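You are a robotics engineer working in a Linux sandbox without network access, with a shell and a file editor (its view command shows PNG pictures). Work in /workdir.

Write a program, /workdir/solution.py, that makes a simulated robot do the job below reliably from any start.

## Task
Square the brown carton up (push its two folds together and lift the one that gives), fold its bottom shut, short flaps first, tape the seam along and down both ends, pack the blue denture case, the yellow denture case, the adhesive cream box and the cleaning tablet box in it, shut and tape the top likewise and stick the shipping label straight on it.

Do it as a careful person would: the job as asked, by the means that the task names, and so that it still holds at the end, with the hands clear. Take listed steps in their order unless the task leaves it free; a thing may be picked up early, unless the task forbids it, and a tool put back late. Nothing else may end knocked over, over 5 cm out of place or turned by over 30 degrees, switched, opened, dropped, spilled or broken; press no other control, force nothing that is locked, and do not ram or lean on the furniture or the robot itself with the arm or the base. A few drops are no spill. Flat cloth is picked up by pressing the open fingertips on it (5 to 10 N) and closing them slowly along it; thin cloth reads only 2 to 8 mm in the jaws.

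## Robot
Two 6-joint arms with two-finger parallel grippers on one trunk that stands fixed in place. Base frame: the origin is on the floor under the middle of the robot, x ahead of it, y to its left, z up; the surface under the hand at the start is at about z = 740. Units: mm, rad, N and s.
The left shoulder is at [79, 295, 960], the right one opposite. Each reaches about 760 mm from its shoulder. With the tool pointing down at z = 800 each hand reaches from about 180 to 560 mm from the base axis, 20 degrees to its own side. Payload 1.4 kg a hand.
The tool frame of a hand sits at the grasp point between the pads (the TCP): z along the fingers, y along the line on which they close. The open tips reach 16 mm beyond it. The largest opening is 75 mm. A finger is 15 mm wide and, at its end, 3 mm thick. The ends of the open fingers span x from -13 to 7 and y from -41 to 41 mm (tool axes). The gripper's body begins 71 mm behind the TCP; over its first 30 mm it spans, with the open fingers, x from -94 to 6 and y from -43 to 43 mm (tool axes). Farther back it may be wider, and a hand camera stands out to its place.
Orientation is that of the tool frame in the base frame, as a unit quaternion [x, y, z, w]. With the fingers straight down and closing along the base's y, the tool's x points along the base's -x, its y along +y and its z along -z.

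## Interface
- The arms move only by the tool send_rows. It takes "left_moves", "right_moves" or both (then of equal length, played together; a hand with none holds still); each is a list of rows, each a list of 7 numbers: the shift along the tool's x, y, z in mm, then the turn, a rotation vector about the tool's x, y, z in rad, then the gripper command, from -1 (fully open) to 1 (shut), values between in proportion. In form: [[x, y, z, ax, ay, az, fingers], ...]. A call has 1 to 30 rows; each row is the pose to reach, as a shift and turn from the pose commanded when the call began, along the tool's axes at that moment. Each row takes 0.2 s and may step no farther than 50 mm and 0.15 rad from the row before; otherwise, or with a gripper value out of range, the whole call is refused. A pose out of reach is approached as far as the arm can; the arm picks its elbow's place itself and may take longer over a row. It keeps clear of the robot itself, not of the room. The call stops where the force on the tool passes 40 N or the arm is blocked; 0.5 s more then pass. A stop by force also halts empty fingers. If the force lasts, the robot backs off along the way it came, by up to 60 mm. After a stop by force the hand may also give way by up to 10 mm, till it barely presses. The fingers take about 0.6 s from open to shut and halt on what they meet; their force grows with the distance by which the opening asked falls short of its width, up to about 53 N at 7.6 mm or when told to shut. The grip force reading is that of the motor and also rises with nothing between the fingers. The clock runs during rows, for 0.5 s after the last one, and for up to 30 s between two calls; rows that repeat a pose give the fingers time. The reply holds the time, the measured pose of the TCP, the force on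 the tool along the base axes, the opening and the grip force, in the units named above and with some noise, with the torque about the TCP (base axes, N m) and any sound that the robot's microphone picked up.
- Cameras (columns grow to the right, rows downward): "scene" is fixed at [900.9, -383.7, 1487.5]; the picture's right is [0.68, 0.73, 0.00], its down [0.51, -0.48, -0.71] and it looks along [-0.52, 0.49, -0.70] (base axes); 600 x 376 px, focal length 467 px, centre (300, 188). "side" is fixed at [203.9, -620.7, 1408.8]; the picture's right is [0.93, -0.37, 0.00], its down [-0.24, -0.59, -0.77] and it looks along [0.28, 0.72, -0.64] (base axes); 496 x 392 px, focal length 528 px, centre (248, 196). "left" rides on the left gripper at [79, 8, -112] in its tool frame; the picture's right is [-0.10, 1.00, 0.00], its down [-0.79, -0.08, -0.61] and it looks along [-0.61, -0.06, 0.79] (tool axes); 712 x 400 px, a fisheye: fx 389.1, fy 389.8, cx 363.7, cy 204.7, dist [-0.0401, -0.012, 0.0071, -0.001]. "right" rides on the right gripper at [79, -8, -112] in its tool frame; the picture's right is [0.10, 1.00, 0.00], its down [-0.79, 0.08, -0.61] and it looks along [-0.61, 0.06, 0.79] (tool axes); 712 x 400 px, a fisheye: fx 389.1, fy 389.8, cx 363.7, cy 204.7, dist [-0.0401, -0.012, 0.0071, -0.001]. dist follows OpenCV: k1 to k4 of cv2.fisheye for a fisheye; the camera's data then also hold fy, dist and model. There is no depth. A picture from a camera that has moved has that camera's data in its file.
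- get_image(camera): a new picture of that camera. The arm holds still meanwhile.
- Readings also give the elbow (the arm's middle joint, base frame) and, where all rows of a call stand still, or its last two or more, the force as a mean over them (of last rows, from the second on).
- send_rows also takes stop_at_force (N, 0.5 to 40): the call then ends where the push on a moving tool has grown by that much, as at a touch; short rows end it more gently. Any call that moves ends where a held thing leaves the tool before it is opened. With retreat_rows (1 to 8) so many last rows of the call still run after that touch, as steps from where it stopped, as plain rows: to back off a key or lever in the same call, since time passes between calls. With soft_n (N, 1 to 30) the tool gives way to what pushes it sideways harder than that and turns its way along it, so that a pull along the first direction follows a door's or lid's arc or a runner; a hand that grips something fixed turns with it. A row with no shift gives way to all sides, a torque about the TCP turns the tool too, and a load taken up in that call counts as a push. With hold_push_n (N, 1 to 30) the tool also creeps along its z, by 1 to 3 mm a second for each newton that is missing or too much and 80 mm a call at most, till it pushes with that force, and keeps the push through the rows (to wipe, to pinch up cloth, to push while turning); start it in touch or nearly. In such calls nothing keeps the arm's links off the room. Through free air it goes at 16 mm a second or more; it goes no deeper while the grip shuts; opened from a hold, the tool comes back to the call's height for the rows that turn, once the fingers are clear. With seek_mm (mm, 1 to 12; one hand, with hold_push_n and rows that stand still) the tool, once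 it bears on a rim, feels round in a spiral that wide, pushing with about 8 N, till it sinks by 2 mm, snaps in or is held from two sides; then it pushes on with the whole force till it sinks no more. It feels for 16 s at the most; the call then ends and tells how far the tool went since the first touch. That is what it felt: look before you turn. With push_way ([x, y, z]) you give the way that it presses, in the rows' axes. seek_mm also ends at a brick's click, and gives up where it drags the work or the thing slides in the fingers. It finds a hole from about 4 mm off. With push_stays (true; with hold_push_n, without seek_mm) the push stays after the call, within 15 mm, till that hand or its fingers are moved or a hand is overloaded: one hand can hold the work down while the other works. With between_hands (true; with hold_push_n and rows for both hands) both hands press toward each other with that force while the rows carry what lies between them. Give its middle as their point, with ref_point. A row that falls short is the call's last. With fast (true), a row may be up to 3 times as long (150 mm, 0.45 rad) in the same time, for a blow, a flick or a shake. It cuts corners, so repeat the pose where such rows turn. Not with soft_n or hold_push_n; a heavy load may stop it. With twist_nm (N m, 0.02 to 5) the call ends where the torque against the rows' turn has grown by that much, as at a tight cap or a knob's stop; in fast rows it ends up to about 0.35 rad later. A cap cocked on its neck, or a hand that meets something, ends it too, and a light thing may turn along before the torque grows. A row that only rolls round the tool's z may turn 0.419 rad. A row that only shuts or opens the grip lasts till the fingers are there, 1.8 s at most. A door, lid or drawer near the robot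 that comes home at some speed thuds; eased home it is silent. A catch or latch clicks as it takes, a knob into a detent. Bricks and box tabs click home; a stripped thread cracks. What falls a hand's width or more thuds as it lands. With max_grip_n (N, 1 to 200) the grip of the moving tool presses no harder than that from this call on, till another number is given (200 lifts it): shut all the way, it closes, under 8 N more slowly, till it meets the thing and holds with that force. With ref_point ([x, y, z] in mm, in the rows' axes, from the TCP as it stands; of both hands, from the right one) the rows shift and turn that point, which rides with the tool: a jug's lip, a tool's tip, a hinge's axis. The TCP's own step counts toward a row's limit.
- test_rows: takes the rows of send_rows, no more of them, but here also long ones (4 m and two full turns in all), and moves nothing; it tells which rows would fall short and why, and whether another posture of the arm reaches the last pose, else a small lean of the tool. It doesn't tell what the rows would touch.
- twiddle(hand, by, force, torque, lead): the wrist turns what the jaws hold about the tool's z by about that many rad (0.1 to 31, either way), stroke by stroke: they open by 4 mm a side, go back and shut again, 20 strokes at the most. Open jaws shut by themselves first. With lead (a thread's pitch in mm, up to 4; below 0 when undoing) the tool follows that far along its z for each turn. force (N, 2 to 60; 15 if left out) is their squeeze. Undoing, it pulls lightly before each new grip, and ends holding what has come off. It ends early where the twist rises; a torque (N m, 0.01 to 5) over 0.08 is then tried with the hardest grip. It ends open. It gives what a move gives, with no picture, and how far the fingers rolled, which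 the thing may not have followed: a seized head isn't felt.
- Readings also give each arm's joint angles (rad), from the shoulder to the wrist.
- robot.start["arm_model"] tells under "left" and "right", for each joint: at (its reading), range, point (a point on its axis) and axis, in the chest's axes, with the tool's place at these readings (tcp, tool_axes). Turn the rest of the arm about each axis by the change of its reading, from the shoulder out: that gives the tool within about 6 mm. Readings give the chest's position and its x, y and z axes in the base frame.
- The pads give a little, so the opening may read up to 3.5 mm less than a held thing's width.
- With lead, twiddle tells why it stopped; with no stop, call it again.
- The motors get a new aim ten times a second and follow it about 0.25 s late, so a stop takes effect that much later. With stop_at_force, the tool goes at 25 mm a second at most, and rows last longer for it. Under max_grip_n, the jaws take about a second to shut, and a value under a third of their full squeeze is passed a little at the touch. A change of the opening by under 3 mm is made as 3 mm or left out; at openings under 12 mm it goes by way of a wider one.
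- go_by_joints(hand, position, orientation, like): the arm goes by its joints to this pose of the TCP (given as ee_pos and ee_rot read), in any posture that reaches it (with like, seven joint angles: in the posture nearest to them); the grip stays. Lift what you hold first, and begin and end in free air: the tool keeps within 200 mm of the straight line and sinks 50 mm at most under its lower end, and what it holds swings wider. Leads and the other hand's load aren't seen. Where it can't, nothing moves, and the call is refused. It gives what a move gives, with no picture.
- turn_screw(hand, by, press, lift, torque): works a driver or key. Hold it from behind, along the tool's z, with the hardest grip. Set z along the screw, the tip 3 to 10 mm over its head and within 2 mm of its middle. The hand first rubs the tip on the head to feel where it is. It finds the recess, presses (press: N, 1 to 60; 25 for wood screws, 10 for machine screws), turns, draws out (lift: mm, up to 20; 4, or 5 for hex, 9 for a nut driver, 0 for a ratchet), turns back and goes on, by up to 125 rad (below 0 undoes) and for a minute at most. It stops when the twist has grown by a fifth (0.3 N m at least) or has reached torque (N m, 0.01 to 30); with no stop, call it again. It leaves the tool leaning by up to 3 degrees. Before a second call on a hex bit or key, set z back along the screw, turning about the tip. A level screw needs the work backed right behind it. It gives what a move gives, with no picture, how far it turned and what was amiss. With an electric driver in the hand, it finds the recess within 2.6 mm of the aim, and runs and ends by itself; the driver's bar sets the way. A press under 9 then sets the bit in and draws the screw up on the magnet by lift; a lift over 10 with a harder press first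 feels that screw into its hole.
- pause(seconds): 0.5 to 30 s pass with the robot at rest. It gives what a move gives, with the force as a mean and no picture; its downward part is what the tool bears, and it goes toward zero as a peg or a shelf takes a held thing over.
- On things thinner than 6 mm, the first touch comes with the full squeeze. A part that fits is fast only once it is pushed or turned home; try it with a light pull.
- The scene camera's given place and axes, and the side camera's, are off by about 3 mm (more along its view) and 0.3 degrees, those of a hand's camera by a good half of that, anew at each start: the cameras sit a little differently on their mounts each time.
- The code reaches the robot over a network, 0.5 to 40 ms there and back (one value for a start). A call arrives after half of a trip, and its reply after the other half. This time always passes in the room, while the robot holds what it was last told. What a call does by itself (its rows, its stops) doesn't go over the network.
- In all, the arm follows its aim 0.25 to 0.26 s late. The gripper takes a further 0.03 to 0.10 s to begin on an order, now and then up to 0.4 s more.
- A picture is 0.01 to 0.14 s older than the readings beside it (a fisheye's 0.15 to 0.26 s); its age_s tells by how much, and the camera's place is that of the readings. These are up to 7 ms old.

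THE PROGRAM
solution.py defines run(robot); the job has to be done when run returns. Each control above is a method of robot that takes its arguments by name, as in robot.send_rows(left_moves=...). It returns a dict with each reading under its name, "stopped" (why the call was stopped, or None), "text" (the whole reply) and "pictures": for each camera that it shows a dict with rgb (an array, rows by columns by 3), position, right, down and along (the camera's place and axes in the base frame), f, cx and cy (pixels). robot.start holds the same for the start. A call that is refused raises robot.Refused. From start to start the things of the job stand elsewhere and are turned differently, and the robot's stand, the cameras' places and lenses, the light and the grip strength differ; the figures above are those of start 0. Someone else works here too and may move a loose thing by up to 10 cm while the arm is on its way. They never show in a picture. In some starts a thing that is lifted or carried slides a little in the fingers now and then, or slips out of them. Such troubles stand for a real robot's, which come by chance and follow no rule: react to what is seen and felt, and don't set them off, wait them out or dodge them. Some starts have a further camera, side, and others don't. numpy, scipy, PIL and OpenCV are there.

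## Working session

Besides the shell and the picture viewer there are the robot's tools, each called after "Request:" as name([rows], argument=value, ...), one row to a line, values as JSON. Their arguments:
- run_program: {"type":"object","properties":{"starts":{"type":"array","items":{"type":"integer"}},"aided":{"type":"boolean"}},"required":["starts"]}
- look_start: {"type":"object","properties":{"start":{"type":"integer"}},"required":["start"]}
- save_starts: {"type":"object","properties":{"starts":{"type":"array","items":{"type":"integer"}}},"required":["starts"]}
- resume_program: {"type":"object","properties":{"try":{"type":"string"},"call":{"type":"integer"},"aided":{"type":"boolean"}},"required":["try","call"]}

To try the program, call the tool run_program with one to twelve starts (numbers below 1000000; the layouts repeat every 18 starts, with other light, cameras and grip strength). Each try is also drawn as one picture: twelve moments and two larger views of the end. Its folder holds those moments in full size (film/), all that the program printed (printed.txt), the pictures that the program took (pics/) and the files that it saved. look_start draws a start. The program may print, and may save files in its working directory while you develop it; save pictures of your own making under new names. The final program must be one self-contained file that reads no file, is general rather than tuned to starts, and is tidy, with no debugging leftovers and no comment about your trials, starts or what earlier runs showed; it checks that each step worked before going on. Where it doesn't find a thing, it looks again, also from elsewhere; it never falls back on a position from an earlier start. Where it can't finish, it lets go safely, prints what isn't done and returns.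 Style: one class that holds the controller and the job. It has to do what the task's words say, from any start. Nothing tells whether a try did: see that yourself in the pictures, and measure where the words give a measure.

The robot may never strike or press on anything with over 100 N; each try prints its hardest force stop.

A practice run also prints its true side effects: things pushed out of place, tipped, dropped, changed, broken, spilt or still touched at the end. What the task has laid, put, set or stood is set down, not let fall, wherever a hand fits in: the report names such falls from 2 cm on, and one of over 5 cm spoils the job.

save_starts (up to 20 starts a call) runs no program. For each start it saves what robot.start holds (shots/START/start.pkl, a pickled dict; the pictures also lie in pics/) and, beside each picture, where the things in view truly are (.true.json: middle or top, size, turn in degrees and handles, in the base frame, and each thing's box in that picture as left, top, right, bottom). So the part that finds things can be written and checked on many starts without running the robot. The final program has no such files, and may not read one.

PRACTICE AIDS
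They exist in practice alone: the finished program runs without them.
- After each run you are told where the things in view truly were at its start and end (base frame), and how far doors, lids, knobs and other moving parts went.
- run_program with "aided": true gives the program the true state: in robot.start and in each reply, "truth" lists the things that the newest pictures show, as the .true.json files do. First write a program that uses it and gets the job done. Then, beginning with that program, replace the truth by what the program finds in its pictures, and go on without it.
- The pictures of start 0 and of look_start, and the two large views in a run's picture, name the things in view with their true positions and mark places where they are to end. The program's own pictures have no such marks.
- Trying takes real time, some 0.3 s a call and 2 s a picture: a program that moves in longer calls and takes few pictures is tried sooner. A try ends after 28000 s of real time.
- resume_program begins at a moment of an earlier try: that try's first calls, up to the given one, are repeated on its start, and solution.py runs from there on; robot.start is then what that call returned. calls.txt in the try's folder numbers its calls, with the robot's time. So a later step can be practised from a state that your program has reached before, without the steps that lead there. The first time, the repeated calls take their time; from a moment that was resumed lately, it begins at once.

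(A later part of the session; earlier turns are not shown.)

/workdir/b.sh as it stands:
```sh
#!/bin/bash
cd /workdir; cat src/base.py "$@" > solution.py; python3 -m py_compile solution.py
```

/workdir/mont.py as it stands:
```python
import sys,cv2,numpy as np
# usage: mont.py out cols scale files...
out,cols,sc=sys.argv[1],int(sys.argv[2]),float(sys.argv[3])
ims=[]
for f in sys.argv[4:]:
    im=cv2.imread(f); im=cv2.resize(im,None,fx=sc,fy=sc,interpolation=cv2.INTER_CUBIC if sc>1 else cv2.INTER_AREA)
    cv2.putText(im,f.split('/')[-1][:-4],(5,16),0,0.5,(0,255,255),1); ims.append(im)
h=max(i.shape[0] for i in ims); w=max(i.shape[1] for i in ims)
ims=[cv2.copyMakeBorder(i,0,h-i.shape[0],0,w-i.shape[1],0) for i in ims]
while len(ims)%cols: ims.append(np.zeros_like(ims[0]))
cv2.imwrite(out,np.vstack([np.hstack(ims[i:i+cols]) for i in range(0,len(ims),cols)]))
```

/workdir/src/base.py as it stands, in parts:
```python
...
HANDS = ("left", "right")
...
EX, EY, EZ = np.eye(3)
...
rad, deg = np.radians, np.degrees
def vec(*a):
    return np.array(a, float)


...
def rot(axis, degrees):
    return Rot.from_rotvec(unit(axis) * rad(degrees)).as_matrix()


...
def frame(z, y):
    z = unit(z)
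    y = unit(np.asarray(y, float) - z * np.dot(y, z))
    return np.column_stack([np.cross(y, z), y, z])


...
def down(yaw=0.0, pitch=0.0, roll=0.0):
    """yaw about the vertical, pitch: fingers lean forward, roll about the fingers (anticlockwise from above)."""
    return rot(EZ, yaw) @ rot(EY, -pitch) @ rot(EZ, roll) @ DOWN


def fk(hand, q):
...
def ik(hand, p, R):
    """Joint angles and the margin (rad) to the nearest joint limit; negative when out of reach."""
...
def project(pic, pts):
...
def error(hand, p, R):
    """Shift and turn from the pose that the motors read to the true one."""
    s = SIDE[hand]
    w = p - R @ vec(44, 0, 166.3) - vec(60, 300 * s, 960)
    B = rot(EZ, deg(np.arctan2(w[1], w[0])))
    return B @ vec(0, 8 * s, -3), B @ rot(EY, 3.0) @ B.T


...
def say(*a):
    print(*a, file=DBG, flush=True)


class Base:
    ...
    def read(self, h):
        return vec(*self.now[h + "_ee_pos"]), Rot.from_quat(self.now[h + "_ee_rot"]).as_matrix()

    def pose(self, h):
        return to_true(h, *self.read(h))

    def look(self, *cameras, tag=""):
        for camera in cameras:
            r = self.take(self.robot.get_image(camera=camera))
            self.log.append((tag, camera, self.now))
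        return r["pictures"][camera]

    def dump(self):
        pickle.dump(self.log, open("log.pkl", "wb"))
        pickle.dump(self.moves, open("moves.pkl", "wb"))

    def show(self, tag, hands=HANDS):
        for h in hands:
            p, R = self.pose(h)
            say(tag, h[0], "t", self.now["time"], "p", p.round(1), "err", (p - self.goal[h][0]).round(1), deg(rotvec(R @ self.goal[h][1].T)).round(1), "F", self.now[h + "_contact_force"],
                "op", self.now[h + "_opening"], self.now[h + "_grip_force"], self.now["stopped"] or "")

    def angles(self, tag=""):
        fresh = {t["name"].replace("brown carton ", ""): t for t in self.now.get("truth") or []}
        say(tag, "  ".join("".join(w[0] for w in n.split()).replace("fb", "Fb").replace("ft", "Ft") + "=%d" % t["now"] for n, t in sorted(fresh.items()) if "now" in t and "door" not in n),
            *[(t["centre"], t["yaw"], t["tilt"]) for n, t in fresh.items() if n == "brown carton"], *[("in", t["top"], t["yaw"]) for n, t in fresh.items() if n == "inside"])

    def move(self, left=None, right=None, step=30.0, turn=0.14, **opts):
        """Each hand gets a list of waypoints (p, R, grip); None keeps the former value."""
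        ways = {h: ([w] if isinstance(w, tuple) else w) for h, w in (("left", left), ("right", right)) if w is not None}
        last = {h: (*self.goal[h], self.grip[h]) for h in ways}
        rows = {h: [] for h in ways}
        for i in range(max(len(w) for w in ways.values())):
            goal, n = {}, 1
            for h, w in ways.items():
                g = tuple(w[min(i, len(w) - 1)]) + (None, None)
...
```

Request:
run_program(starts=[5], aided=true)

```text
start 5: the program ran to its end; ended at 27 s after 26 calls; force stops 0; side effects: none; picture: runs/006_start5/film.png
truly, at the start (base frame, mm): blue denture case middle [568.0, 219.0, 758.0], turned -82.0 degrees; brown carton inside top [348.0, 178.0, 813.0], turned -86.0 degrees; yellow denture case middle [569.0, 84.0, 758.0], turned 11.0 degrees; adhesive cream box middle [366.0, -171.0, 752.0], turned 144.0 degrees; cleaning tablet box middle [573.0, -31.0, 757.0], turned -102.0 degrees; shipping label middle [530.0, -160.0, 815.0], turned -86.0 degrees; brown carton left bottom flap middle [308.0, 200.0, 748.0], turned to 0.0 degrees (shut 90.0, open 0.0); brown carton left wall middle [388.0, 206.0, 748.0], turned to 2.0 degrees (shut 90.0, open 0.0); brown carton front bottom flap middle [306.0, 175.0, 742.0], turned to 0.0 degrees (shut 90.0, open 0.0); brown carton left top flap middle [468.0, 211.0, 748.0], turned to 0.0 degrees (shut 90.0, open 0.0); brown carton front top flap middle [474.0, 187.0, 742.0], turned to 0.0 degrees (shut 90.0, open 0.0); brown carton back bottom flap middle [316.0, 35.0, 751.0], turned to 0.0 degrees (shut 90.0, open 0.0); brown carton back wall middle [400.0, 41.0, 751.0], turned to 178.0 degrees (shut 90.0, open 0.0); red tape gun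 middle [418.0, 395.0, 769.0], turned 9.0 degrees; brown carton right bottom flap middle [322.0, 10.0, 744.0], turned to -0.0 degrees (shut 90.0, open 0.0); brown carton right wall middle [402.0, 16.0, 744.0], turned to 2.0 degrees (shut 90.0, open 0.0)
truly, at the end (base frame, mm): brown carton middle [395.0, 127.0, 742.0], turned -86.0 degrees; blue denture case middle [568.0, 219.0, 758.0], turned -82.0 degrees; brown carton inside top [353.0, 124.0, 813.0], turned -86.0 degrees; yellow denture case middle [582.0, 78.0, 758.0], turned 13.0 degrees; adhesive cream box middle [366.0, -171.0, 752.0], turned 144.0 degrees; cleaning tablet box middle [573.0, -31.0, 757.0], turned -102.0 degrees; shipping label middle [530.0, -160.0, 815.0], turned -86.0 degrees; brown carton right wall middle [403.0, 17.0, 812.0], turned to 79.4 degrees (shut 90.0, open 0.0); brown carton right bottom flap middle [323.0, 12.0, 812.0], turned to -0.0 degrees (shut 90.0, open 0.0); brown carton left wall middle [389.0, 211.0, 813.0], turned to 79.4 degrees (shut 90.0, open 0.0); brown carton right top flap middle [483.0, 23.0, 812.0], turned to -0.0 degrees (shut 90.0, open 0.0); brown carton left bottom flap middle [310.0, 205.0, 813.0], turned to -0.0 degrees (shut 90.0, open 0.0); brown carton left top flap middle [469.0, 215.0, 813.0], turned to 1.3 degrees (shut 90.0, open 0.0); red tape gun middle [418.0, 395.0, 769.0], turned 9.0 degrees; brown carton back wall middle [397.0, 101.0, 883.0], turned to 100.6 degrees (shut 90.0, open 0.0); brown carton back bottom flap middle [313.0, 96.0, 883.0], turned to -0.0 degrees (shut 90.0, open 0.0)
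truly, parts that move: brown carton left bottom flap turns from 90 (shut) to 0 (open) degrees: 0 at the start, 0 to 0 on the way, -0 at the end; brown carton left wall turns from 90 (shut) to 0 (open) degrees: 2 at the start, 2 to 135 on the way, 79.4 at the end; brown carton front bottom flap turns from 90 (shut) to 0 (open) degrees: 0 at the start, 0 to 1.1 on the way, 1.1 at the end; brown carton left top flap turns from 90 (shut) to 0 (open) degrees: 0 at the start, 0 to 3.7 on the way, 1.3 at the end; brown carton front top flap turns from 90 (shut) to 0 (open) degrees: 0 at the start, 0 to 0 on the way, 0 at the end; brown carton back bottom flap turns from 90 (shut) to 0 (open) degrees: 0 at the start, 0 to 0 on the way, -0 at the end; brown carton back wall turns from 90 (shut) to 0 (open) degrees: 178 at the start, 45 to 178 on the way, 100.6 at the end; brown carton right bottom flap turns from 90 (shut) to 0 (open) degrees: -0 at the start, -0 to -0 on the way, -0 at the end
```

```bash
cd /workdir; R=$(ls -d runs/* | tail -1); cat $R/dbg.txt; python3 mont.py v/a.png 4 0.7 $(ls $R/pics/*.png | grep -v 000_)
```

```text
15 l t 5.1 p [380.1 298.6 772.5] err [3.  1.8 3.5] [ 0.4 -0.8 -0.2] F [-0.8, 0.5, 2.7] op 0.0 35.0 
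15 r t 5.1 p [404.7 -71.7 775.1] err [3.1 2.2 6.5] [ 0.5 -0.6  0.6] F [0.1, 0.3, 2.8] op 0.0 34.9 
5 l t 5.8 p [379.4 298.3 761.7] err [2.3 1.5 2.7] [ 0.3 -0.7 -0.2] F [1.1, 0.6, 2.2] op 0.0 34.8 
5 r t 5.8 p [404.8 -71.7 765. ] err [3.2 2.2 6.4] [ 0.5 -0.6  0.5] F [0.1, 0.3, 2.1] op 0.0 34.8 
-5 l t 6.5 p [379.5 298.3 754.7] err [2.4 1.5 5.7] [ 0.3 -0.7 -0.1] F [-1.9, 2.3, 6.0] op 0.0 35.3 
-5 r t 6.5 p [405.5 -71.1 759.2] err [ 3.9  2.8 10.6] [ 0.7 -0.7  0.5] F [-1.2, -2.4, 9.3] op 0.0 35.3 
165 l t 7.9 p [380.1 296.3 755.2] err [ 1.9 14.4  4.2] [ 1.9 -0.   1.2] F [-1.3, 7.2, 7.1] op 0.0 35.2 
165 r t 7.9 p [405.3 -69.1 759.4] err [  4.8 -10.2   8.8] [-0.5 -0.7 -0.4] F [-4.0, -8.7, 11.4] op 0.0 35.1 
 bw=178  Fbf=0  Ftf=0  lbf=0  ltf=0  lw=2  rbf=0  rw=2 ([390.0, 181.0, 742.0], -86.0, 0) ('in', [348.0, 178.0, 813.0], -86.0)
155 l t 8.8 p [380.6 294.2 755.1] err [ 1.6 22.3  4.1] [3.5 0.2 1.9] F [-1.9, 10.7, 10.5] op 0.0 34.4 
155 r t 8.8 p [405.1 -67.5 759.6] err [  5.4 -18.5   9. ] [-2.2 -0.7 -1. ] F [-4.4, -10.0, 14.5] op 0.0 35.3 
 bw=178  Fbf=0  Ftf=0  lbf=0  ltf=0  lw=2  rbf=0  rw=2 ([390.0, 181.0, 742.0], -86.0, 0) ('in', [348.0, 178.0, 813.0], -86.0)
5 l t 9.8 p [380.4 294.2 755.2] err [ 1.4 22.3  4.2] [3.5 0.2 1.9] F [-1.5, 9.8, 12.6] op 0.0 35.4 
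5 r t 9.8 p [397.9 -56.8 761.4] err [-2.  -6.3 -3.7] [-1.7 -0.3  0.3] F [-1.4, -0.9, -0.3] op 0.0 35.1 
 bbf=0  bw=178  Fbf=0  lbf=0  ltf=0  lw=2  rbf=0  rw=2 ([390.0, 184.0, 742.0], -86.0, 0) ('in', [348.0, 182.0, 814.0], -86.0)
10 l t 10.7 p [380.4 294.2 755.2] err [ 1.4 22.3  4.2] [3.5 0.2 1.9] F [-2.2, 10.3, 12.3] op 0.0 35.1 
10 r t 10.7 p [395.5 -56.7 765.2] err [ -4.3  -7.7 -11.3] [-1.6  0.9 -0.1] F [-1.8, -0.2, -2.0] op 0.0 35.1 
 bbf=0  bw=178  Fbf=0  lbf=0  ltf=0  lw=2  rbf=0  rw=2 ([390.0, 185.0, 742.0], -87.0, 0) ('in', [348.0, 183.0, 814.0], -87.0)
20 l t 11.8 p [380.4 294.2 755.2] err [ 1.4 22.3  4.2] [3.5 0.2 1.9] F [-3.1, 10.0, 11.0] op 0.0 34.7 
20 r t 11.8 p [392.7 -54.7 784.8] err [ -6.6 -11.7 -14. ] [-2.3  1.4 -0.1] F [0.2, -2.0, -3.0] op 0.0 35.3 
 bbf=0  bw=178  Fbf=0  lbf=0  ltf=0  lw=2  rbf=0  rw=2 ([389.0, 185.0, 746.0], -87.0, 3) ('in', [347.0, 187.0, 818.0], -87.0)
30 l t 12.9 p [380.4 294.2 755.2] err [ 1.5 22.3  4.2] [3.6 0.2 2. ] F [-1.9, 10.3, 11.1] op 0.0 34.4 
30 r t 12.9 p [392.6 -51.8 804.2] err [ -6.  -18.5 -15.4] [-3.8  1.5 -0.6] F [-0.2, -3.5, -2.2] op 0.0 35.0 
 bbf=0  bw=178  Fbf=0  lbf=0  ltf=0  lw=2  rbf=0  rw=2 ([389.0, 186.0, 752.0], -87.0, 6) ('in', [346.0, 192.0, 823.0], -87.0)
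45 l t 14.4 p [380.4 294.2 755.2] err [ 1.5 22.3  4.2] [3.6 0.2 2. ] F [-0.9, 10.2, 11.1] op 0.0 34.8 
45 r t 14.4 p [391.5 -46.  824.5] err [ -5.6 -33.6 -22.5] [-7.   2.  -1.7] F [-3.6, -7.8, -2.6] op 0.0 34.9 
 bbf=0  bw=178  Fbf=0  lbf=0  ltf=0  lw=2  rbf=0  rw=2 ([388.0, 187.0, 758.0], -88.0, 10) ('in', [346.0, 197.0, 828.0], -88.0)
60 l t 16.0 p [380.4 294.3 755.1] err [ 1.5 22.4  4.1] [3.6 0.2 2. ] F [-2.5, 10.2, 9.0] op 0.0 34.7 
60 r t 16.0 p [393.7 -38.8 843.1] err [ -1.3 -53.7 -24.8] [-11.    1.8  -2.9] F [-0.7, -10.0, 0.6] op 0.0 35.3 
 bbf=0  bw=178  Fbf=0  lbf=0  ltf=0  lw=2  rbf=0  rw=2 ([389.0, 188.0, 763.0], -87.0, 13) ('in', [346.0, 202.0, 833.0], -87.0)
90 l t 18.3 p [380.4 294.2 755.1] err [ 1.5 22.3  4.1] [3.6 0.2 2. ] F [-2.3, 9.3, 11.3] op 0.0 35.3 
90 r t 18.3 p [400.   68.4 903.2] err [  9.8 -12.3  17.6] [-1.7 -2.8 -1.5] F [-3.2, -5.6, 5.1] op 0.0 35.1 
 bbf=0  bw=96  Fbf=0  lbf=0  ltf=0  lw=83  rbf=0  rw=83 ([395.0, 184.0, 743.0], -84.0, 1) ('in', [353.0, 178.0, 815.0], -84.0)
120 l t 20.6 p [380.4 294.5 755.2] err [ 1.5 22.6  4.2] [2.6 1.4 5.5] F [-1.2, 10.8, 6.9] op 0.0 35.0 
120 r t 20.6 p [400.2 115.3 880.2] err [ 14.7 -31.2  12.3] [-4.8 -2.6 -2.4] F [-2.8, -11.1, 5.9] op 0.0 35.7 
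 bbf=0  btf=0  bw=45  lbf=0  ltf=3  lw=135  rbf=0  rw=135 ([403.0, 125.0, 755.0], -84.0, 8) ('in', [362.0, 110.0, 826.0], -84.0)
100 r t 22.0 p [393.7 105.1 886.3] err [5.1 1.6 2.7] [-0.1 -1.4 -1. ] F [4.2, 3.7, 1.3] op 0.0 35.3 
 bbf=0  btf=0  bw=50  lbf=0  ltf=2  lw=129  rbf=0  rw=129 ([396.0, 126.0, 753.0], -86.0, 6) ('in', [353.0, 116.0, 823.0], -86.0)
80 r t 23.3 p [393.9  63.3 884.1] err [2.  5.5 0.5] [ 1.  -0.6 -0.4] F [4.4, 4.0, 0.3] op 0.0 35.0 
 bbf=0  btf=0  bw=70  lbf=0  ltf=1  lw=109  rbf=0  rw=109 ([395.0, 127.0, 742.0], -86.0, 0) ('in', [353.0, 124.0, 813.0], -86.0)
60 r t 24.6 p [392.7  15.1 862.9] err [-2.4  0.2 -5. ] [-0.7  0.6 -0.4] F [3.7, 3.1, 0.5] op 0.0 35.0 
 bbf=0  btf=0  bw=93  lbf=0  ltf=1  lw=86  rbf=0  rw=86 ([395.0, 127.0, 742.0], -86.0, 0) ('in', [353.0, 124.0, 813.0], -86.0)
40 r t 25.9 p [396.1 -19.1 834.5] err [-1.6  1.  -4. ] [-0.3  0.5 -0.2] F [2.4, 2.5, 0.3] op 0.0 35.4 
 bbf=0  btf=0  bw=100  lbf=0  ltf=1  lw=79  rbf=0  rw=79 ([395.0, 127.0, 742.0], -86.0, 0) ('in', [353.0, 124.0, 813.0], -86.0)
20 r t 27.2 p [401.  -40.6 805.3] err [1.7 2.5 6.5] [ 0.4 -0.6 -0.3] F [-1.1, 0.8, 1.4] op 0.0 35.0 
 bbf=0  bw=100  Fbf=1  lbf=0  ltf=1  lw=79  rbf=0  rw=79 ([395.0, 127.0, 742.0], -86.0, 0) ('in', [353.0, 124.0, 813.0], -86.0)
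```

View /workdir/v/a.png

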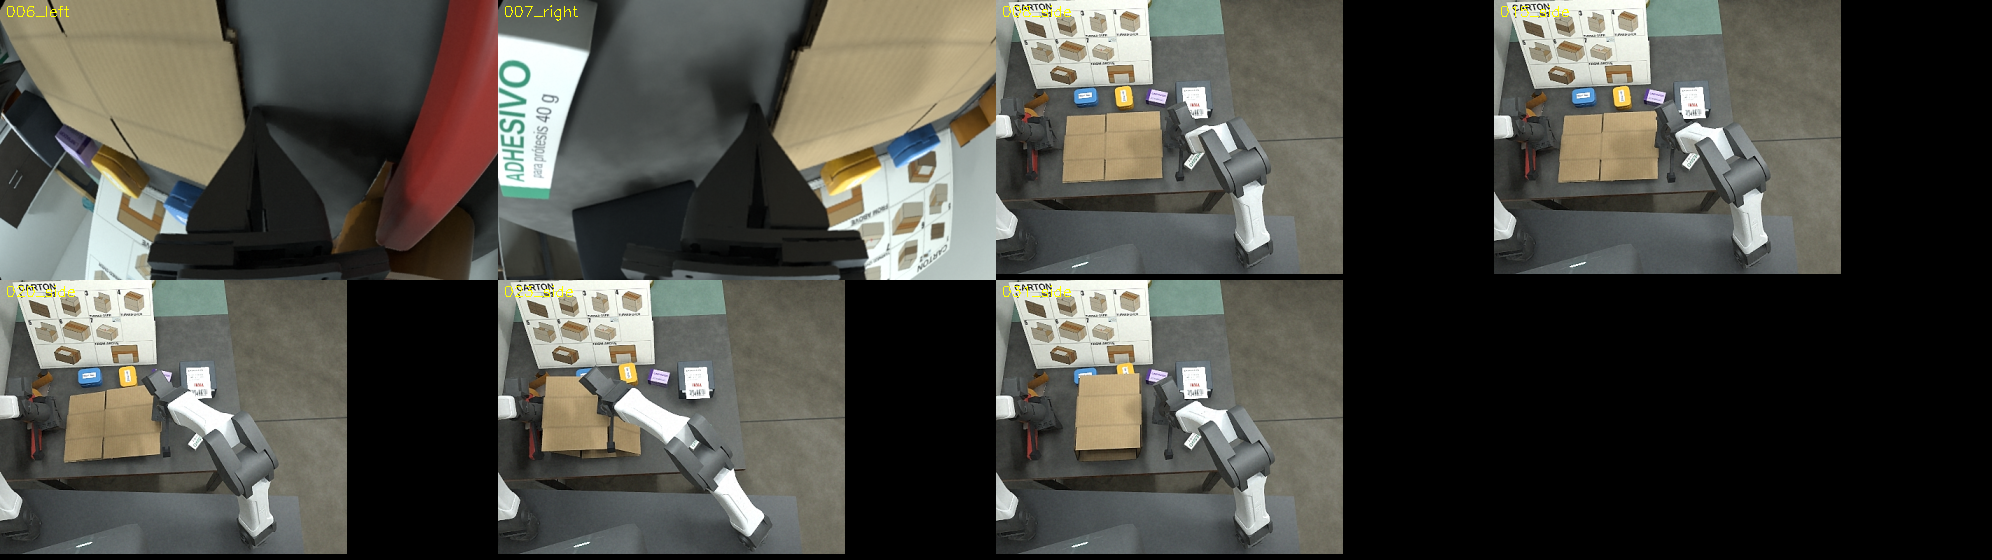

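```bash
cd /workdir
cat > e5.py <<'E'

def run(robot):
    b = Base(robot)
    g = b.truth["red tape gun"]
    G = rot(EZ, g["yaw"]); c = vec(*g["centre"])
    b.move(right=(vec(280, -420, 1000), down(0), -1))
    for d, R in ((vec(170, -40, 70), down(0, 10, 0)), (vec(190, -60, 60), rot(EX, 20) @ down(0, 10, 60)), (vec(130, -50, 70), down(0, 0, 90)), (vec(10, -40, 130), down(0, -15, 0)), (vec(-60, -40, 90), down(0, -10, 0)), (vec(-60, -60, 50), rot(EX, 30) @ down(0, 0, 90))):
        b.move(left=(c + G @ d, R, -1)); b.move(left=(None,))
        b.show("g", ["left"]); b.look("left")
    b.dump()
E
./b.sh e5.py
```

```text
(no output)
```

Request:
run_program(starts=[15], aided=true)

```text
start 15: the program ran to its end; ended at 19 s after 19 calls; force stops 0; side effects: none; picture: runs/007_start15/film.png
truly, at the start (base frame, mm): brown carton middle [302.0, 140.0, 742.0], turned -83.0 degrees; blue denture case middle [500.0, 223.0, 758.0], turned -108.0 degrees; brown carton inside top [260.0, 135.0, 813.0], turned -83.0 degrees; yellow denture case middle [506.0, 123.0, 758.0], turned 10.0 degrees; adhesive cream box middle [371.0, -131.0, 752.0], turned 11.0 degrees; cleaning tablet box middle [504.0, -69.0, 757.0], turned 49.0 degrees; shipping label middle [497.0, -210.0, 815.0], turned -112.0 degrees; red tape gun middle [355.0, 354.0, 769.0], turned 4.0 degrees; brown carton left wall middle [299.0, 165.0, 748.0], turned to 2.0 degrees (shut 90.0, open 0.0); brown carton left top flap middle [378.0, 174.0, 748.0], turned to 0.0 degrees (shut 90.0, open 0.0); brown carton left bottom flap middle [219.0, 155.0, 748.0], turned to 0.0 degrees (shut 90.0, open 0.0); brown carton front top flap middle [385.0, 150.0, 742.0], turned to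 0.0 degrees (shut 90.0, open 0.0); brown carton front bottom flap middle [218.0, 130.0, 742.0], turned to 0.0 degrees (shut 90.0, open 0.0); brown carton back wall middle [318.0, 1.0, 751.0], turned to 178.0 degrees (shut 90.0, open 0.0); brown carton back top flap middle [402.0, 11.0, 751.0], turned to 0.0 degrees (shut 90.0, open 0.0); brown carton back bottom flap middle [235.0, -9.0, 751.0], turned to 0.0 degrees (shut 90.0, open 0.0)
truly, at the end (base frame, mm): brown carton middle [302.0, 140.0, 742.0], turned -83.0 degrees; blue denture case middle [500.0, 223.0, 758.0], turned -108.0 degrees; brown carton inside top [260.0, 135.0, 813.0], turned -83.0 degrees; yellow denture case middle [506.0, 123.0, 758.0], turned 10.0 degrees; adhesive cream box middle [371.0, -131.0, 752.0], turned 11.0 degrees; cleaning tablet box middle [504.0, -69.0, 757.0], turned 49.0 degrees; shipping label middle [497.0, -210.0, 815.0], turned -112.0 degrees; red tape gun middle [355.0, 354.0, 769.0], turned 4.0 degrees; brown carton left wall middle [299.0, 165.0, 748.0], turned to 2.0 degrees (shut 90.0, open 0.0); brown carton left top flap middle [378.0, 174.0, 748.0], turned to 0.0 degrees (shut 90.0, open 0.0); brown carton left bottom flap middle [219.0, 155.0, 748.0], turned to 0.0 degrees (shut 90.0, open 0.0); brown carton front top flap middle [385.0, 150.0, 742.0], turned to 0.0 degrees (shut 90.0, open 0.0); brown carton front bottom flap middle [218.0, 130.0, 742.0], turned to 0.0 degrees (shut 90.0, open 0.0); brown carton back wall middle [318.0, 1.0, 751.0], turned to 178.0 degrees (shut 90.0, open 0.0); brown carton back top flap middle [402.0, 11.0, 751.0], turned to 0.0 degrees (shut 90.0, open 0.0); brown carton back bottom flap middle [235.0, -9.0, 751.0],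 turned to 0.0 degrees (shut 90.0, open 0.0)
truly, parts that move: brown carton left wall turns from 90 (shut) to 0 (open) degrees: 2 at the start, 2 to 2 on the way, 2 at the end; brown carton left top flap turns from 90 (shut) to 0 (open) degrees: 0 at the start, 0 to 0 on the way, 0 at the end; brown carton left bottom flap turns from 90 (shut) to 0 (open) degrees: 0 at the start, 0 to 0 on the way, 0 at the end; brown carton front top flap turns from 90 (shut) to 0 (open) degrees: 0 at the start, 0 to 0 on the way, 0 at the end; brown carton front bottom flap turns from 90 (shut) to 0 (open) degrees: 0 at the start, 0 to 0 on the way, 0 at the end; brown carton back wall turns from 90 (shut) to 0 (open) degrees: 178 at the start, 178 to 178 on the way, 178 at the end; brown carton back top flap turns from 90 (shut) to 0 (open) degrees: 0 at the start, 0 to 0 on the way, 0 at the end; brown carton back bottom flap turns from 90 (shut) to 0 (open) degrees: 0 at the start, 0 to 0 on the way, 0 at the end
```

```bash
cd /workdir; R=$(ls -d runs/* | tail -1); cat $R/dbg.txt; python3 mont.py v/a.png 2 1.3 $(ls $R/pics/*.png | grep -v 000_)
```

```text
g l t 3.8 p [525.5 324.6 842.1] err [-1.8 -1.4  3.1] [0.3 0.1 0.3] F [-5.3, -0.7, -0.3] op 74.9 0.0 
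g l t 6.7 p [548.3 308.5 832.2] err [-0.4  1.1  3.2] [-0.2 -0.4 -0.4] F [-3.0, 0.7, 0.4] op 74.9 0.0 
g l t 9.0 p [486.3 312.3 831.5] err [-1.9 -0.9 -7.5] [ 0.2  1.  -0.5] F [4.0, 1.3, 0.1] op 74.9 0.1 
g l t 12.8 p [370.1 314.7 894.9] err [ 2.4 -0.1 -4.1] [-0.2  0.2  0.6] F [4.2, -0.1, -0.2] op 74.9 0.0 
g l t 14.6 p [297.1 311.2 858.1] err [-0.8  1.3 -0.9] [-0.2  0.9  0.3] F [3.6, 0.5, -0.1] op 74.9 0.1 
g l t 18.6 p [302.9 288.5 821.5] err [ 3.6 -1.4  2.5] [-0.8 -0.7 -0.2] F [-0.6, 0.3, 1.3] op 74.9 0.0 
```

View /workdir/v/a.png

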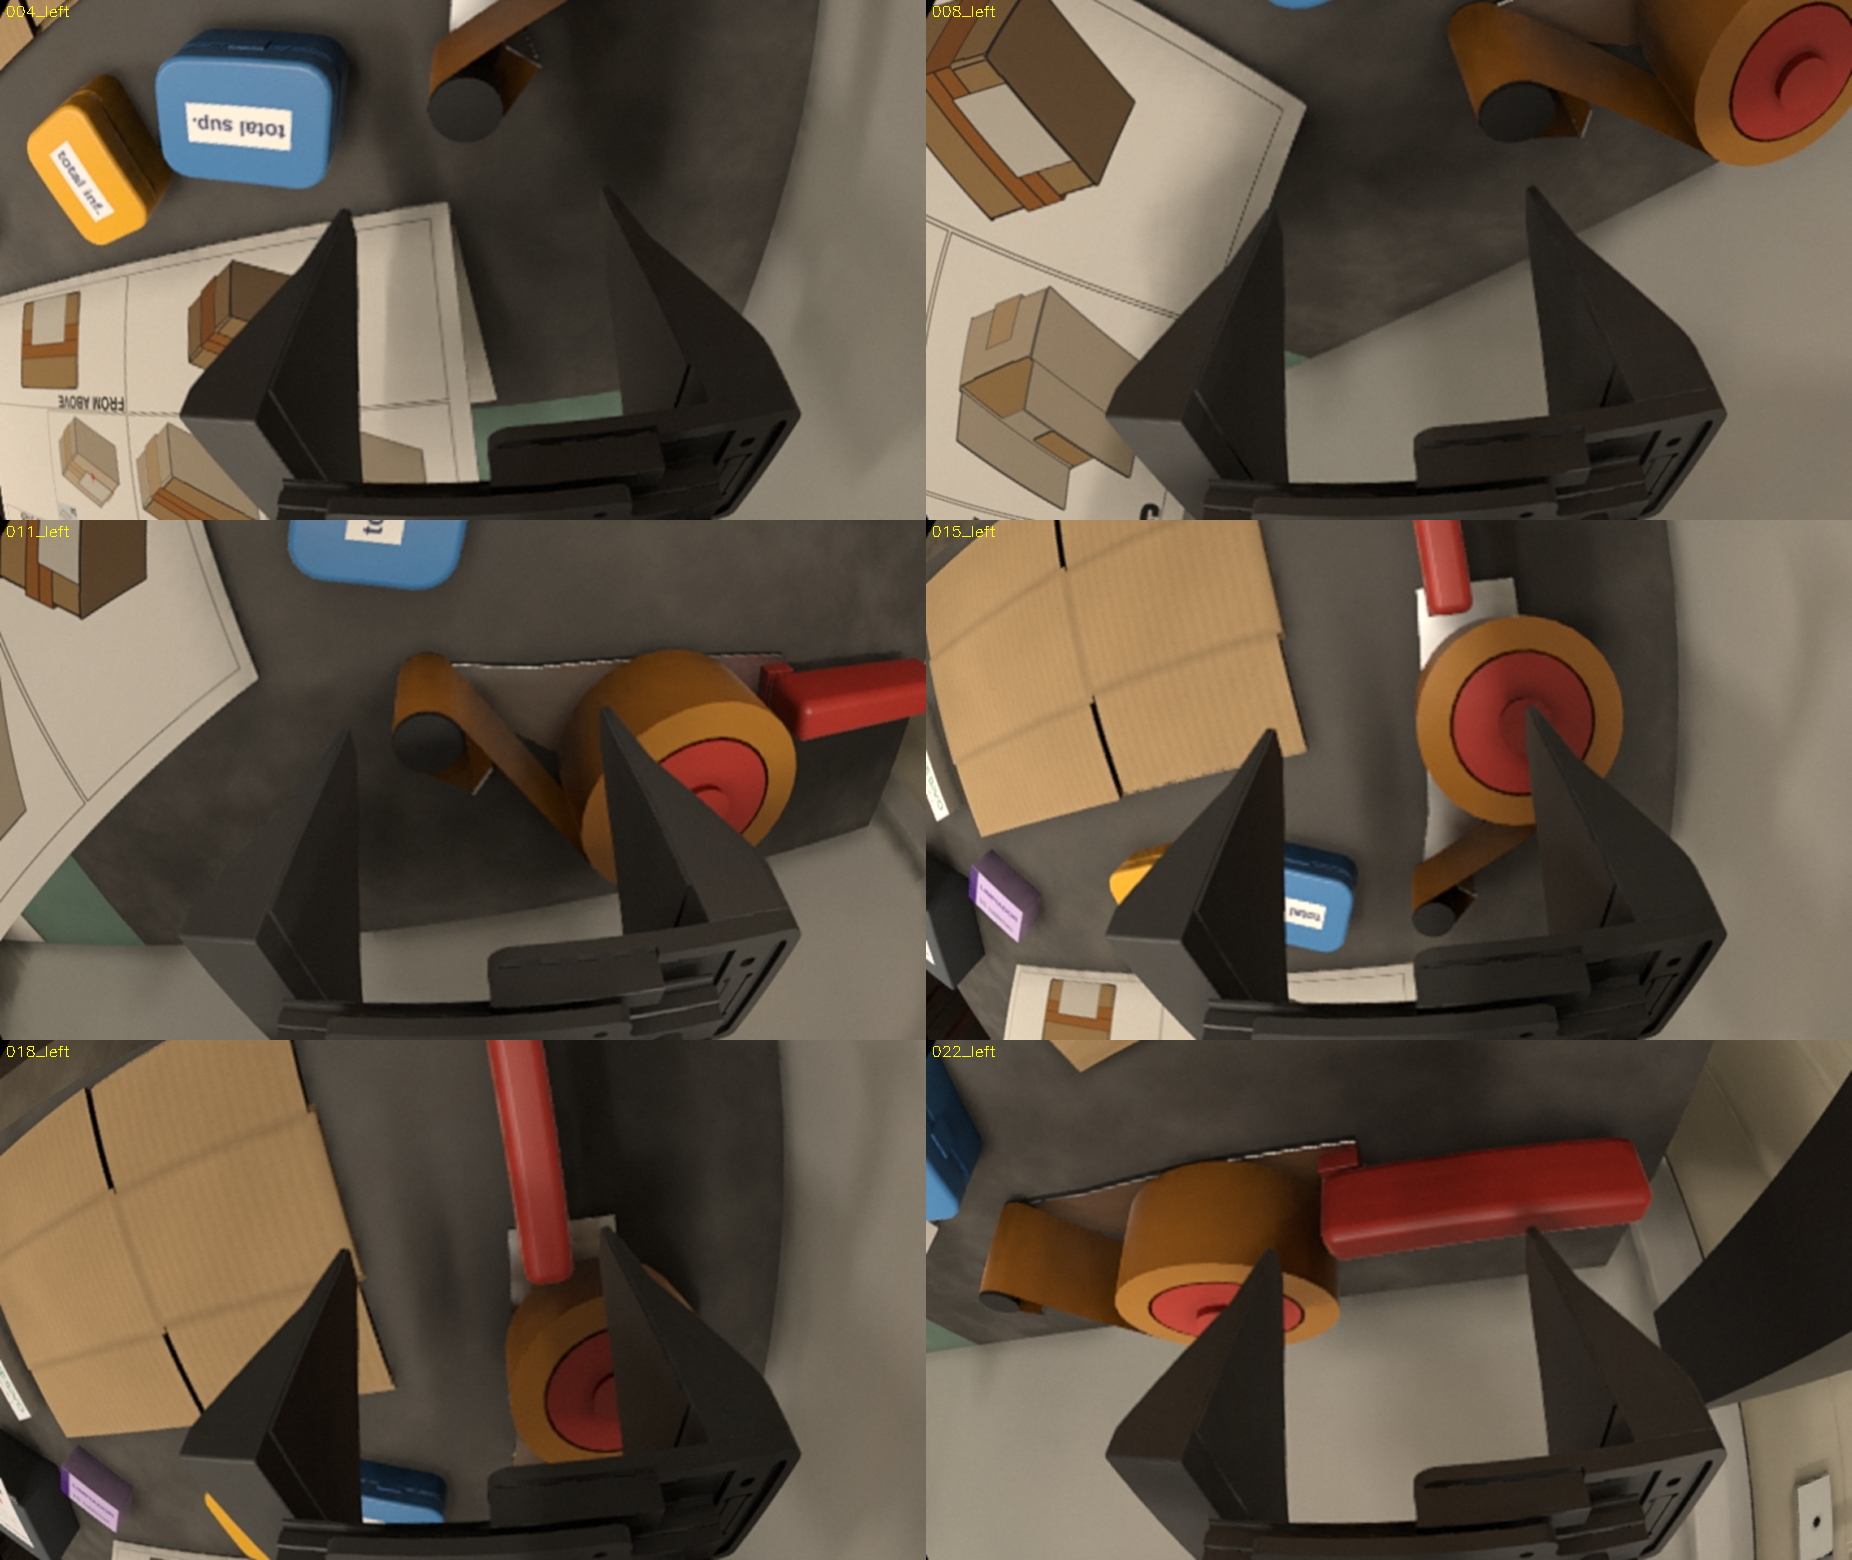

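```bash
cd /workdir; cat >> src/base.py <<'E'


def truepic(r, cam):
    pic = dict(r["pictures"][cam])
    if cam in HANDS:
        pr, Rr = vec(*r[cam + "_ee_pos"]), Rot.from_quat(r[cam + "_ee_rot"]).as_matrix()
        d, D = error(cam, pr, Rr)
        pic["position"] = pr + d + D @ (pic["position"] - pr)
        for k in ("right", "down", "along"):
            pic[k] = D @ pic[k]
    return pic
E
cat > t_gun.py <<'E'
import sys; sys.path.insert(0,'src')
from base import *
log=pickle.load(open('runs/007_start15/log.pkl','rb'))
G=rot(EZ,4); c=vec(355,354,0); ims=[]
for i,z,(a0,a1,b0,b1,k) in((3,794,(-160,170,-75,75,.25)),(2,794,(-160,170,-75,75,.25)),(5,785,(-160,170,-75,75,.25))):
    pic=truepic(log[i][2],'left')
    A,B=np.meshgrid(np.arange(a0,a1,k),np.arange(b1,b0,-k))
    px=project(pic,c+A[...,None]*G[:,0]+B[...,None]*G[:,1]+EZ*z).astype(np.float32); im=cv2.remap(pic['rgb'][...,::-1],px[...,0],px[...,1],cv2.INTER_CUBIC)
    im=(255*(im/255.)**0.6).astype(np.uint8)
    for a in range(-150,171,25):
        j=np.argmin(abs(A[0]-a)); im[::5,j]=(0,255,0); cv2.putText(im,str(a),(j,12),0,.4,(0,255,0))
    for b in range(-75,76,25):
        j=np.argmin(abs(B[:,0]-b)); im[j,::5]=(0,255,0); cv2.putText(im,str(b),(0,j),0,.4,(0,255,0))
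    ims.append(im)
cv2.imwrite('v/a.png',np.vstack([ims[0],ims[1][130:],ims[2][280:]]))
E
python3 t_gun.py
```

```text
(no output)
```

View /workdir/v/a.png

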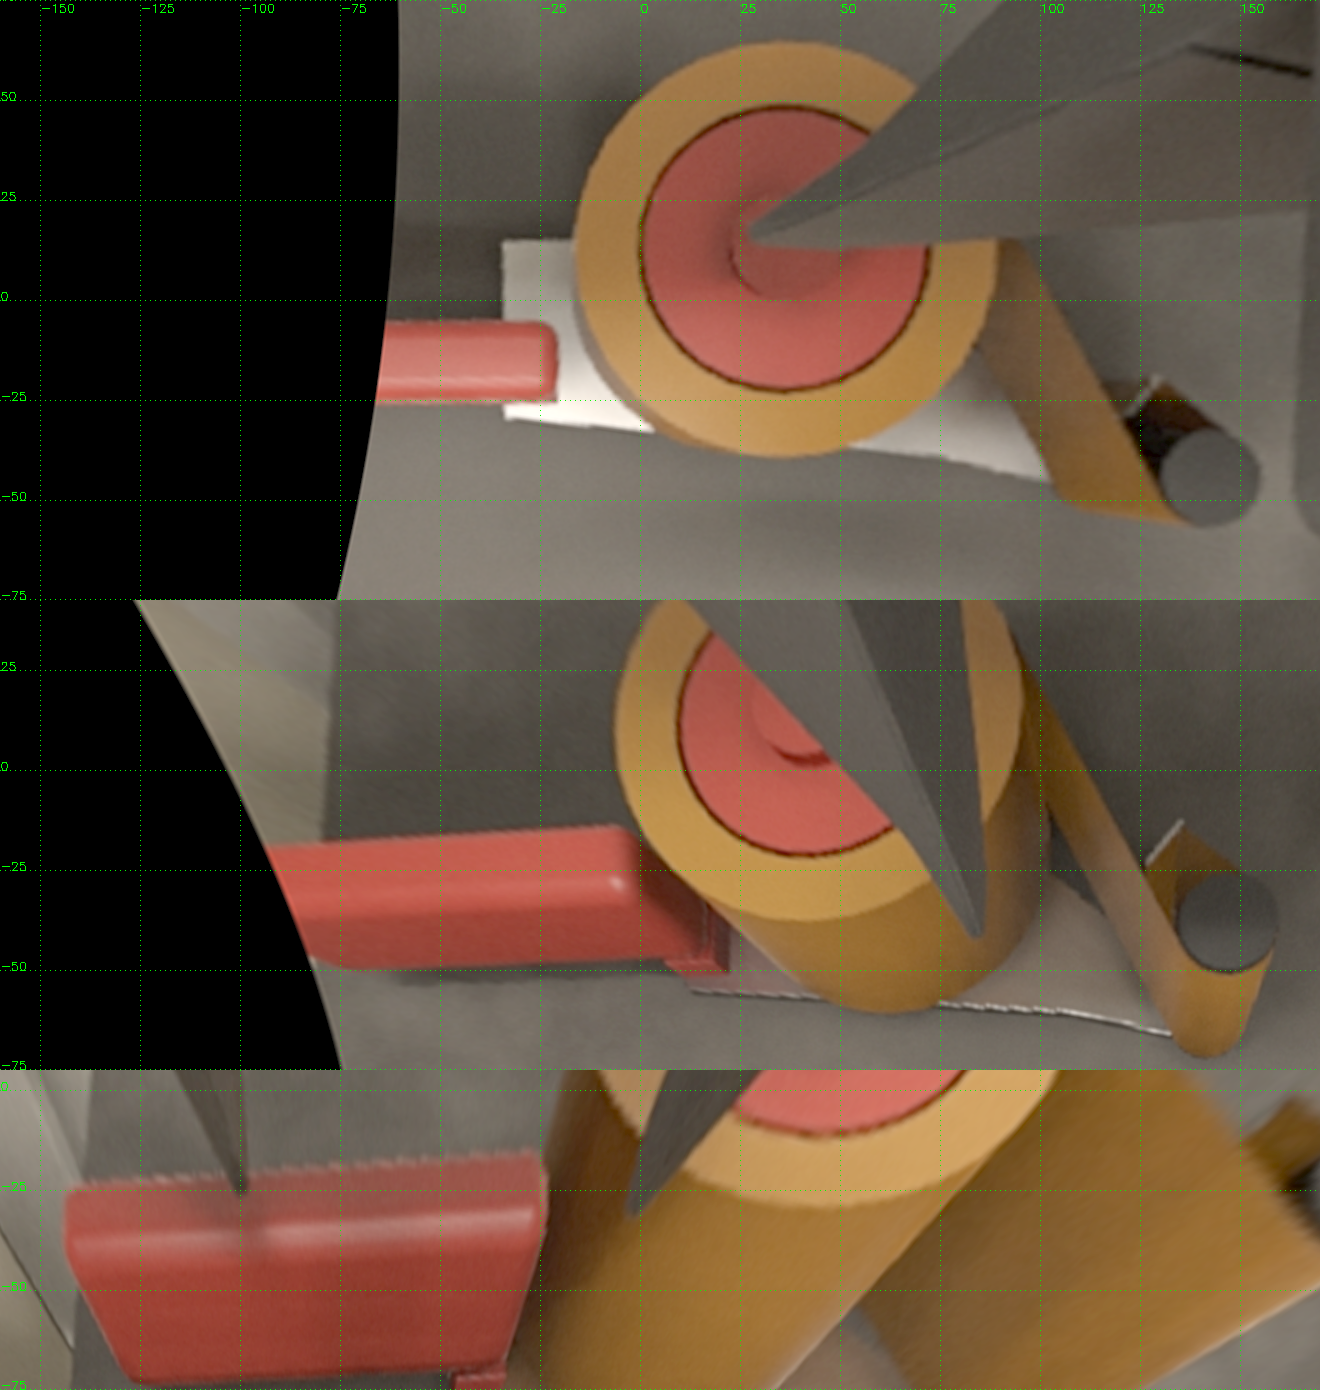

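```bash
cd /workdir
cat > t_reach.py <<'E'
import sys; sys.path.insert(0,'src')
from base import *
def tool(P,psi,al,gam,rev=False,ga=-70):
    d=rot(EZ,psi)@EX; a=-(d*np.cos(rad(al))+EZ*np.sin(rad(al))); b=-d*np.sin(rad(al))+EZ*np.cos(rad(al)); c=np.cross(a,b)
    R=frame(-c*np.cos(rad(gam))+a*np.sin(rad(gam)),-b if rev else b)
    return P+a*(ga-142)+b*(-15+47),R
if __name__=='__main__':
  for P in (vec(400,130,850),vec(400,130,920)):
    print(P)
    for gam in (-20,0,20,40):
      out=[]
      for psi in range(-180,180,30):
        ok=[al for al in range(0,145,5) if ik('left',*tool(P,psi,al,gam))[1]>0.03]
        if ok: out.append(f'{psi}:{ok[0]}-{ok[-1]}'+('' if len(ok)==(ok[-1]-ok[0])//5+1 else '*'))
      print(' gam',gam,*out)
E
python3 t_reach.py
```

```text
[400. 130. 850.]
 gam -20 0:0-15
 gam 0 30:0-25
 gam 20 0:75-135 60:10-10 120:35-115
 gam 40 -30:120-140 0:80-140 90:10-10 120:35-100 150:0-70
[400. 130. 920.]
 gam -20 0:0-25 30:0-35
 gam 0 30:0-25 60:5-25 90:20-25 120:20-25
 gam 20 0:85-140 60:0-10 90:15-20 120:25-105
 gam 40 0:95-140 90:5-10 120:20-90 150:20-55
```

```bash
cd /workdir; python3 - <<'E'
s=open('src/base.py').read()
s=s.replace('''    def move(self, left''','''    def swing(self, h, p, R, g=None, **kw):
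        """Goes to a pose along a straight line in joint space."""
        q0, q1 = ik(h, *self.goal[h])[0], ik(h, p, R)[0]
        n = int(np.max(np.abs(q1 - q0)) / 0.08) + 1
        return self.move(**{h: [(*fk(h, q0 + (q1 - q0) * k / n)[:2], g) for k in range(1, n + 1)]}, **kw)

    def settle(self, h, rounds=2):
        p, R = self.goal[h]
        for _ in range(rounds):
            a, A = self.pose(h)
            self.move(**{h: (self.goal[h][0] + 0.9 * (p - a), R @ A.T @ self.goal[h][1])})

    def move(self, left''')
open('src/base.py','w').write(s)
E
cat > src/gun.py <<'E'

GAM, GA = 20, -55
def gun_tool(P, psi, al):
    d = rot(EZ, psi) @ EX; a = -(d * np.cos(rad(al)) + EZ * np.sin(rad(al))); b = -d * np.sin(rad(al)) + EZ * np.cos(rad(al)); c = np.cross(a, b)
    R = frame(-c * np.cos(rad(GAM)) + a * np.sin(rad(GAM)), b)
    return P + a * (GA - 142) + b * (-15 + 47) - c * 9, R


def pick_gun(b):
    g = b.truth["red tape gun"]
    G = rot(EZ, g["yaw"]); c = vec(*g["centre"])
    R = down(g["yaw"], GAM); p = c + G @ vec(GA, -15, -9)
    b.move(left=(p - R[:, 2] * 90, R, -0.3))
    b.move(left=(p - R[:, 2] * 35,), step=15); b.settle("left", 1); b.show("above", ["left"]); b.look("left")
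    b.move(left=(p,), step=10); b.show("at", ["left"])
    b.move(left=[(None, None, 1)] * 4); b.show("shut", ["left"])
    b.move(left=(p + EZ * 100,), step=10); b.show("up", ["left"]); b.look("left"); say(b.truth["red tape gun"])
E
cat > e6.py <<'E'

def run(robot):
    b = Base(robot)
    pick_gun(b)
    b.look("scene"); say(b.truth["red tape gun"])
    b.move(left=(vec(350, 300, 1000), down(-30, 20)), step=20)
    psi = 120; d = rot(EZ, psi) @ EX
    P = vec(430, 60, 752 + 12)
    b.swing("left", *gun_tool(P + EZ * 70, psi, 60)); b.show("over", ["left"]); b.look("left", "scene"); say(b.truth["red tape gun"])
    RR = down(40, 35)
    b.move(right=(vec(340, -20, 850), RR, 1)); b.move(right=(vec(340, -20, 750),), step=15); b.show("hold")
    for z in (30, 10, -5, -20):
        b.move(left=gun_tool(P + EZ * z, psi, 60), step=8); b.show(z, ["left"])
    b.look("left", "right", "scene")
    for s in (40, 80, 120):
        b.move(left=gun_tool(P - EZ * 20 + d * s, psi, 60), step=8); b.show(s, ["left"]); b.angles()
    b.look("left", "right", "scene")
    b.move(left=gun_tool(P + EZ * 40 + d * 140, psi, 60), step=8); b.show(s, ["left"]); b.angles()
    b.look("left", "right", "scene")
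    say(b.now["truth"])
    b.dump()
E
./b.sh src/gun.py e6.py
```

```text
(no output)
```

Request:
run_program(starts=[5], aided=true)

```text
start 5: the program ran to its end; ended at 33 s after 32 calls; force stops 0; side effects: pk gun is still touched; picture: runs/008_start5/film.png
truly, at the start (base frame, mm): blue denture case middle [568.0, 219.0, 758.0], turned -82.0 degrees; brown carton inside top [348.0, 178.0, 813.0], turned -86.0 degrees; yellow denture case middle [569.0, 84.0, 758.0], turned 11.0 degrees; adhesive cream box middle [366.0, -171.0, 752.0], turned 144.0 degrees; cleaning tablet box middle [573.0, -31.0, 757.0], turned -102.0 degrees; shipping label middle [530.0, -160.0, 815.0], turned -86.0 degrees; brown carton left bottom flap middle [308.0, 200.0, 748.0], turned to 0.0 degrees (shut 90.0, open 0.0); brown carton left wall middle [388.0, 206.0, 748.0], turned to 2.0 degrees (shut 90.0, open 0.0); brown carton front bottom flap middle [306.0, 175.0, 742.0], turned to 0.0 degrees (shut 90.0, open 0.0); brown carton left top flap middle [468.0, 211.0, 748.0], turned to 0.0 degrees (shut 90.0, open 0.0); brown carton front top flap middle [474.0, 187.0, 742.0], turned to 0.0 degrees (shut 90.0, open 0.0); brown carton back bottom flap middle [316.0, 35.0, 751.0], turned to 0.0 degrees (shut 90.0, open 0.0); brown carton back wall middle [400.0, 41.0, 751.0], turned to 178.0 degrees (shut 90.0, open 0.0); red tape gun middle [418.0, 395.0, 769.0], turned 9.0 degrees; brown carton right bottom flap middle [322.0, 10.0, 744.0], turned to -0.0 degrees (shut 90.0, open 0.0); brown carton right wall middle [402.0, 16.0, 744.0], turned to 2.0 degrees (shut 90.0, open 0.0)
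truly, at the end (base frame, mm): blue denture case middle [568.0, 219.0, 758.0], turned -82.0 degrees; brown carton inside top [348.0, 178.0, 813.0], turned -86.0 degrees; yellow denture case middle [569.0, 84.0, 758.0], turned 11.0 degrees; adhesive cream box middle [366.0, -171.0, 752.0], turned 144.0 degrees; cleaning tablet box middle [573.0, -31.0, 757.0], turned -102.0 degrees; shipping label middle [530.0, -160.0, 815.0], turned -86.0 degrees; brown carton right bottom flap middle [322.0, 10.0, 744.0], turned to -0.0 degrees (shut 90.0, open 0.0); brown carton back bottom flap middle [316.0, 35.0, 751.0], turned to 0.0 degrees (shut 90.0, open 0.0); red tape gun middle [339.0, 204.0, 927.0], turned -63.0 degrees; brown carton right wall middle [402.0, 16.0, 744.0], turned to 2.0 degrees (shut 90.0, open 0.0); brown carton back wall middle [400.0, 41.0, 751.0], turned to 178.0 degrees (shut 90.0, open 0.0); brown carton right top flap middle [482.0, 22.0, 744.0], turned to 0.0 degrees (shut 90.0, open 0.0); brown carton back top flap middle [484.0, 47.0, 751.0], turned to 0.0 degrees (shut 90.0, open 0.0); brown carton front bottom flap middle [306.0, 175.0, 742.0], turned to 0.0 degrees (shut 90.0, open 0.0); brown carton left bottom flap middle [308.0, 200.0, 748.0], turned to 0.0 degrees (shut 90.0, open 0.0); brown carton left wall middle [388.0, 206.0, 748.0], turned to 2.0 degrees (shut 90.0, open 0.0)
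truly, parts that move: brown carton left bottom flap turns from 90 (shut) to 0 (open) degrees: 0 at the start, 0 to 0 on the way, 0 at the end; brown carton left wall turns from 90 (shut) to 0 (open) degrees: 2 at the start, 2 to 2 on the way, 2 at the end; brown carton front bottom flap turns from 90 (shut) to 0 (open) degrees: 0 at the start, 0 to 0 on the way, 0 at the end; brown carton left top flap turns from 90 (shut) to 0 (open) degrees: 0 at the start, 0 to 0 on the way, 0 at the end; brown carton front top flap turns from 90 (shut) to 0 (open) degrees: 0 at the start, 0 to 0 on the way, 0 at the end; brown carton back bottom flap turns from 90 (shut) to 0 (open) degrees: 0 at the start, 0 to 0 on the way, 0 at the end; brown carton back wall turns from 90 (shut) to 0 (open) degrees: 178 at the start, 178 to 178 on the way, 178 at the end; brown carton right bottom flap turns from 90 (shut) to 0 (open) degrees: -0 at the start, -0 to -0 on the way, -0 at the end
```

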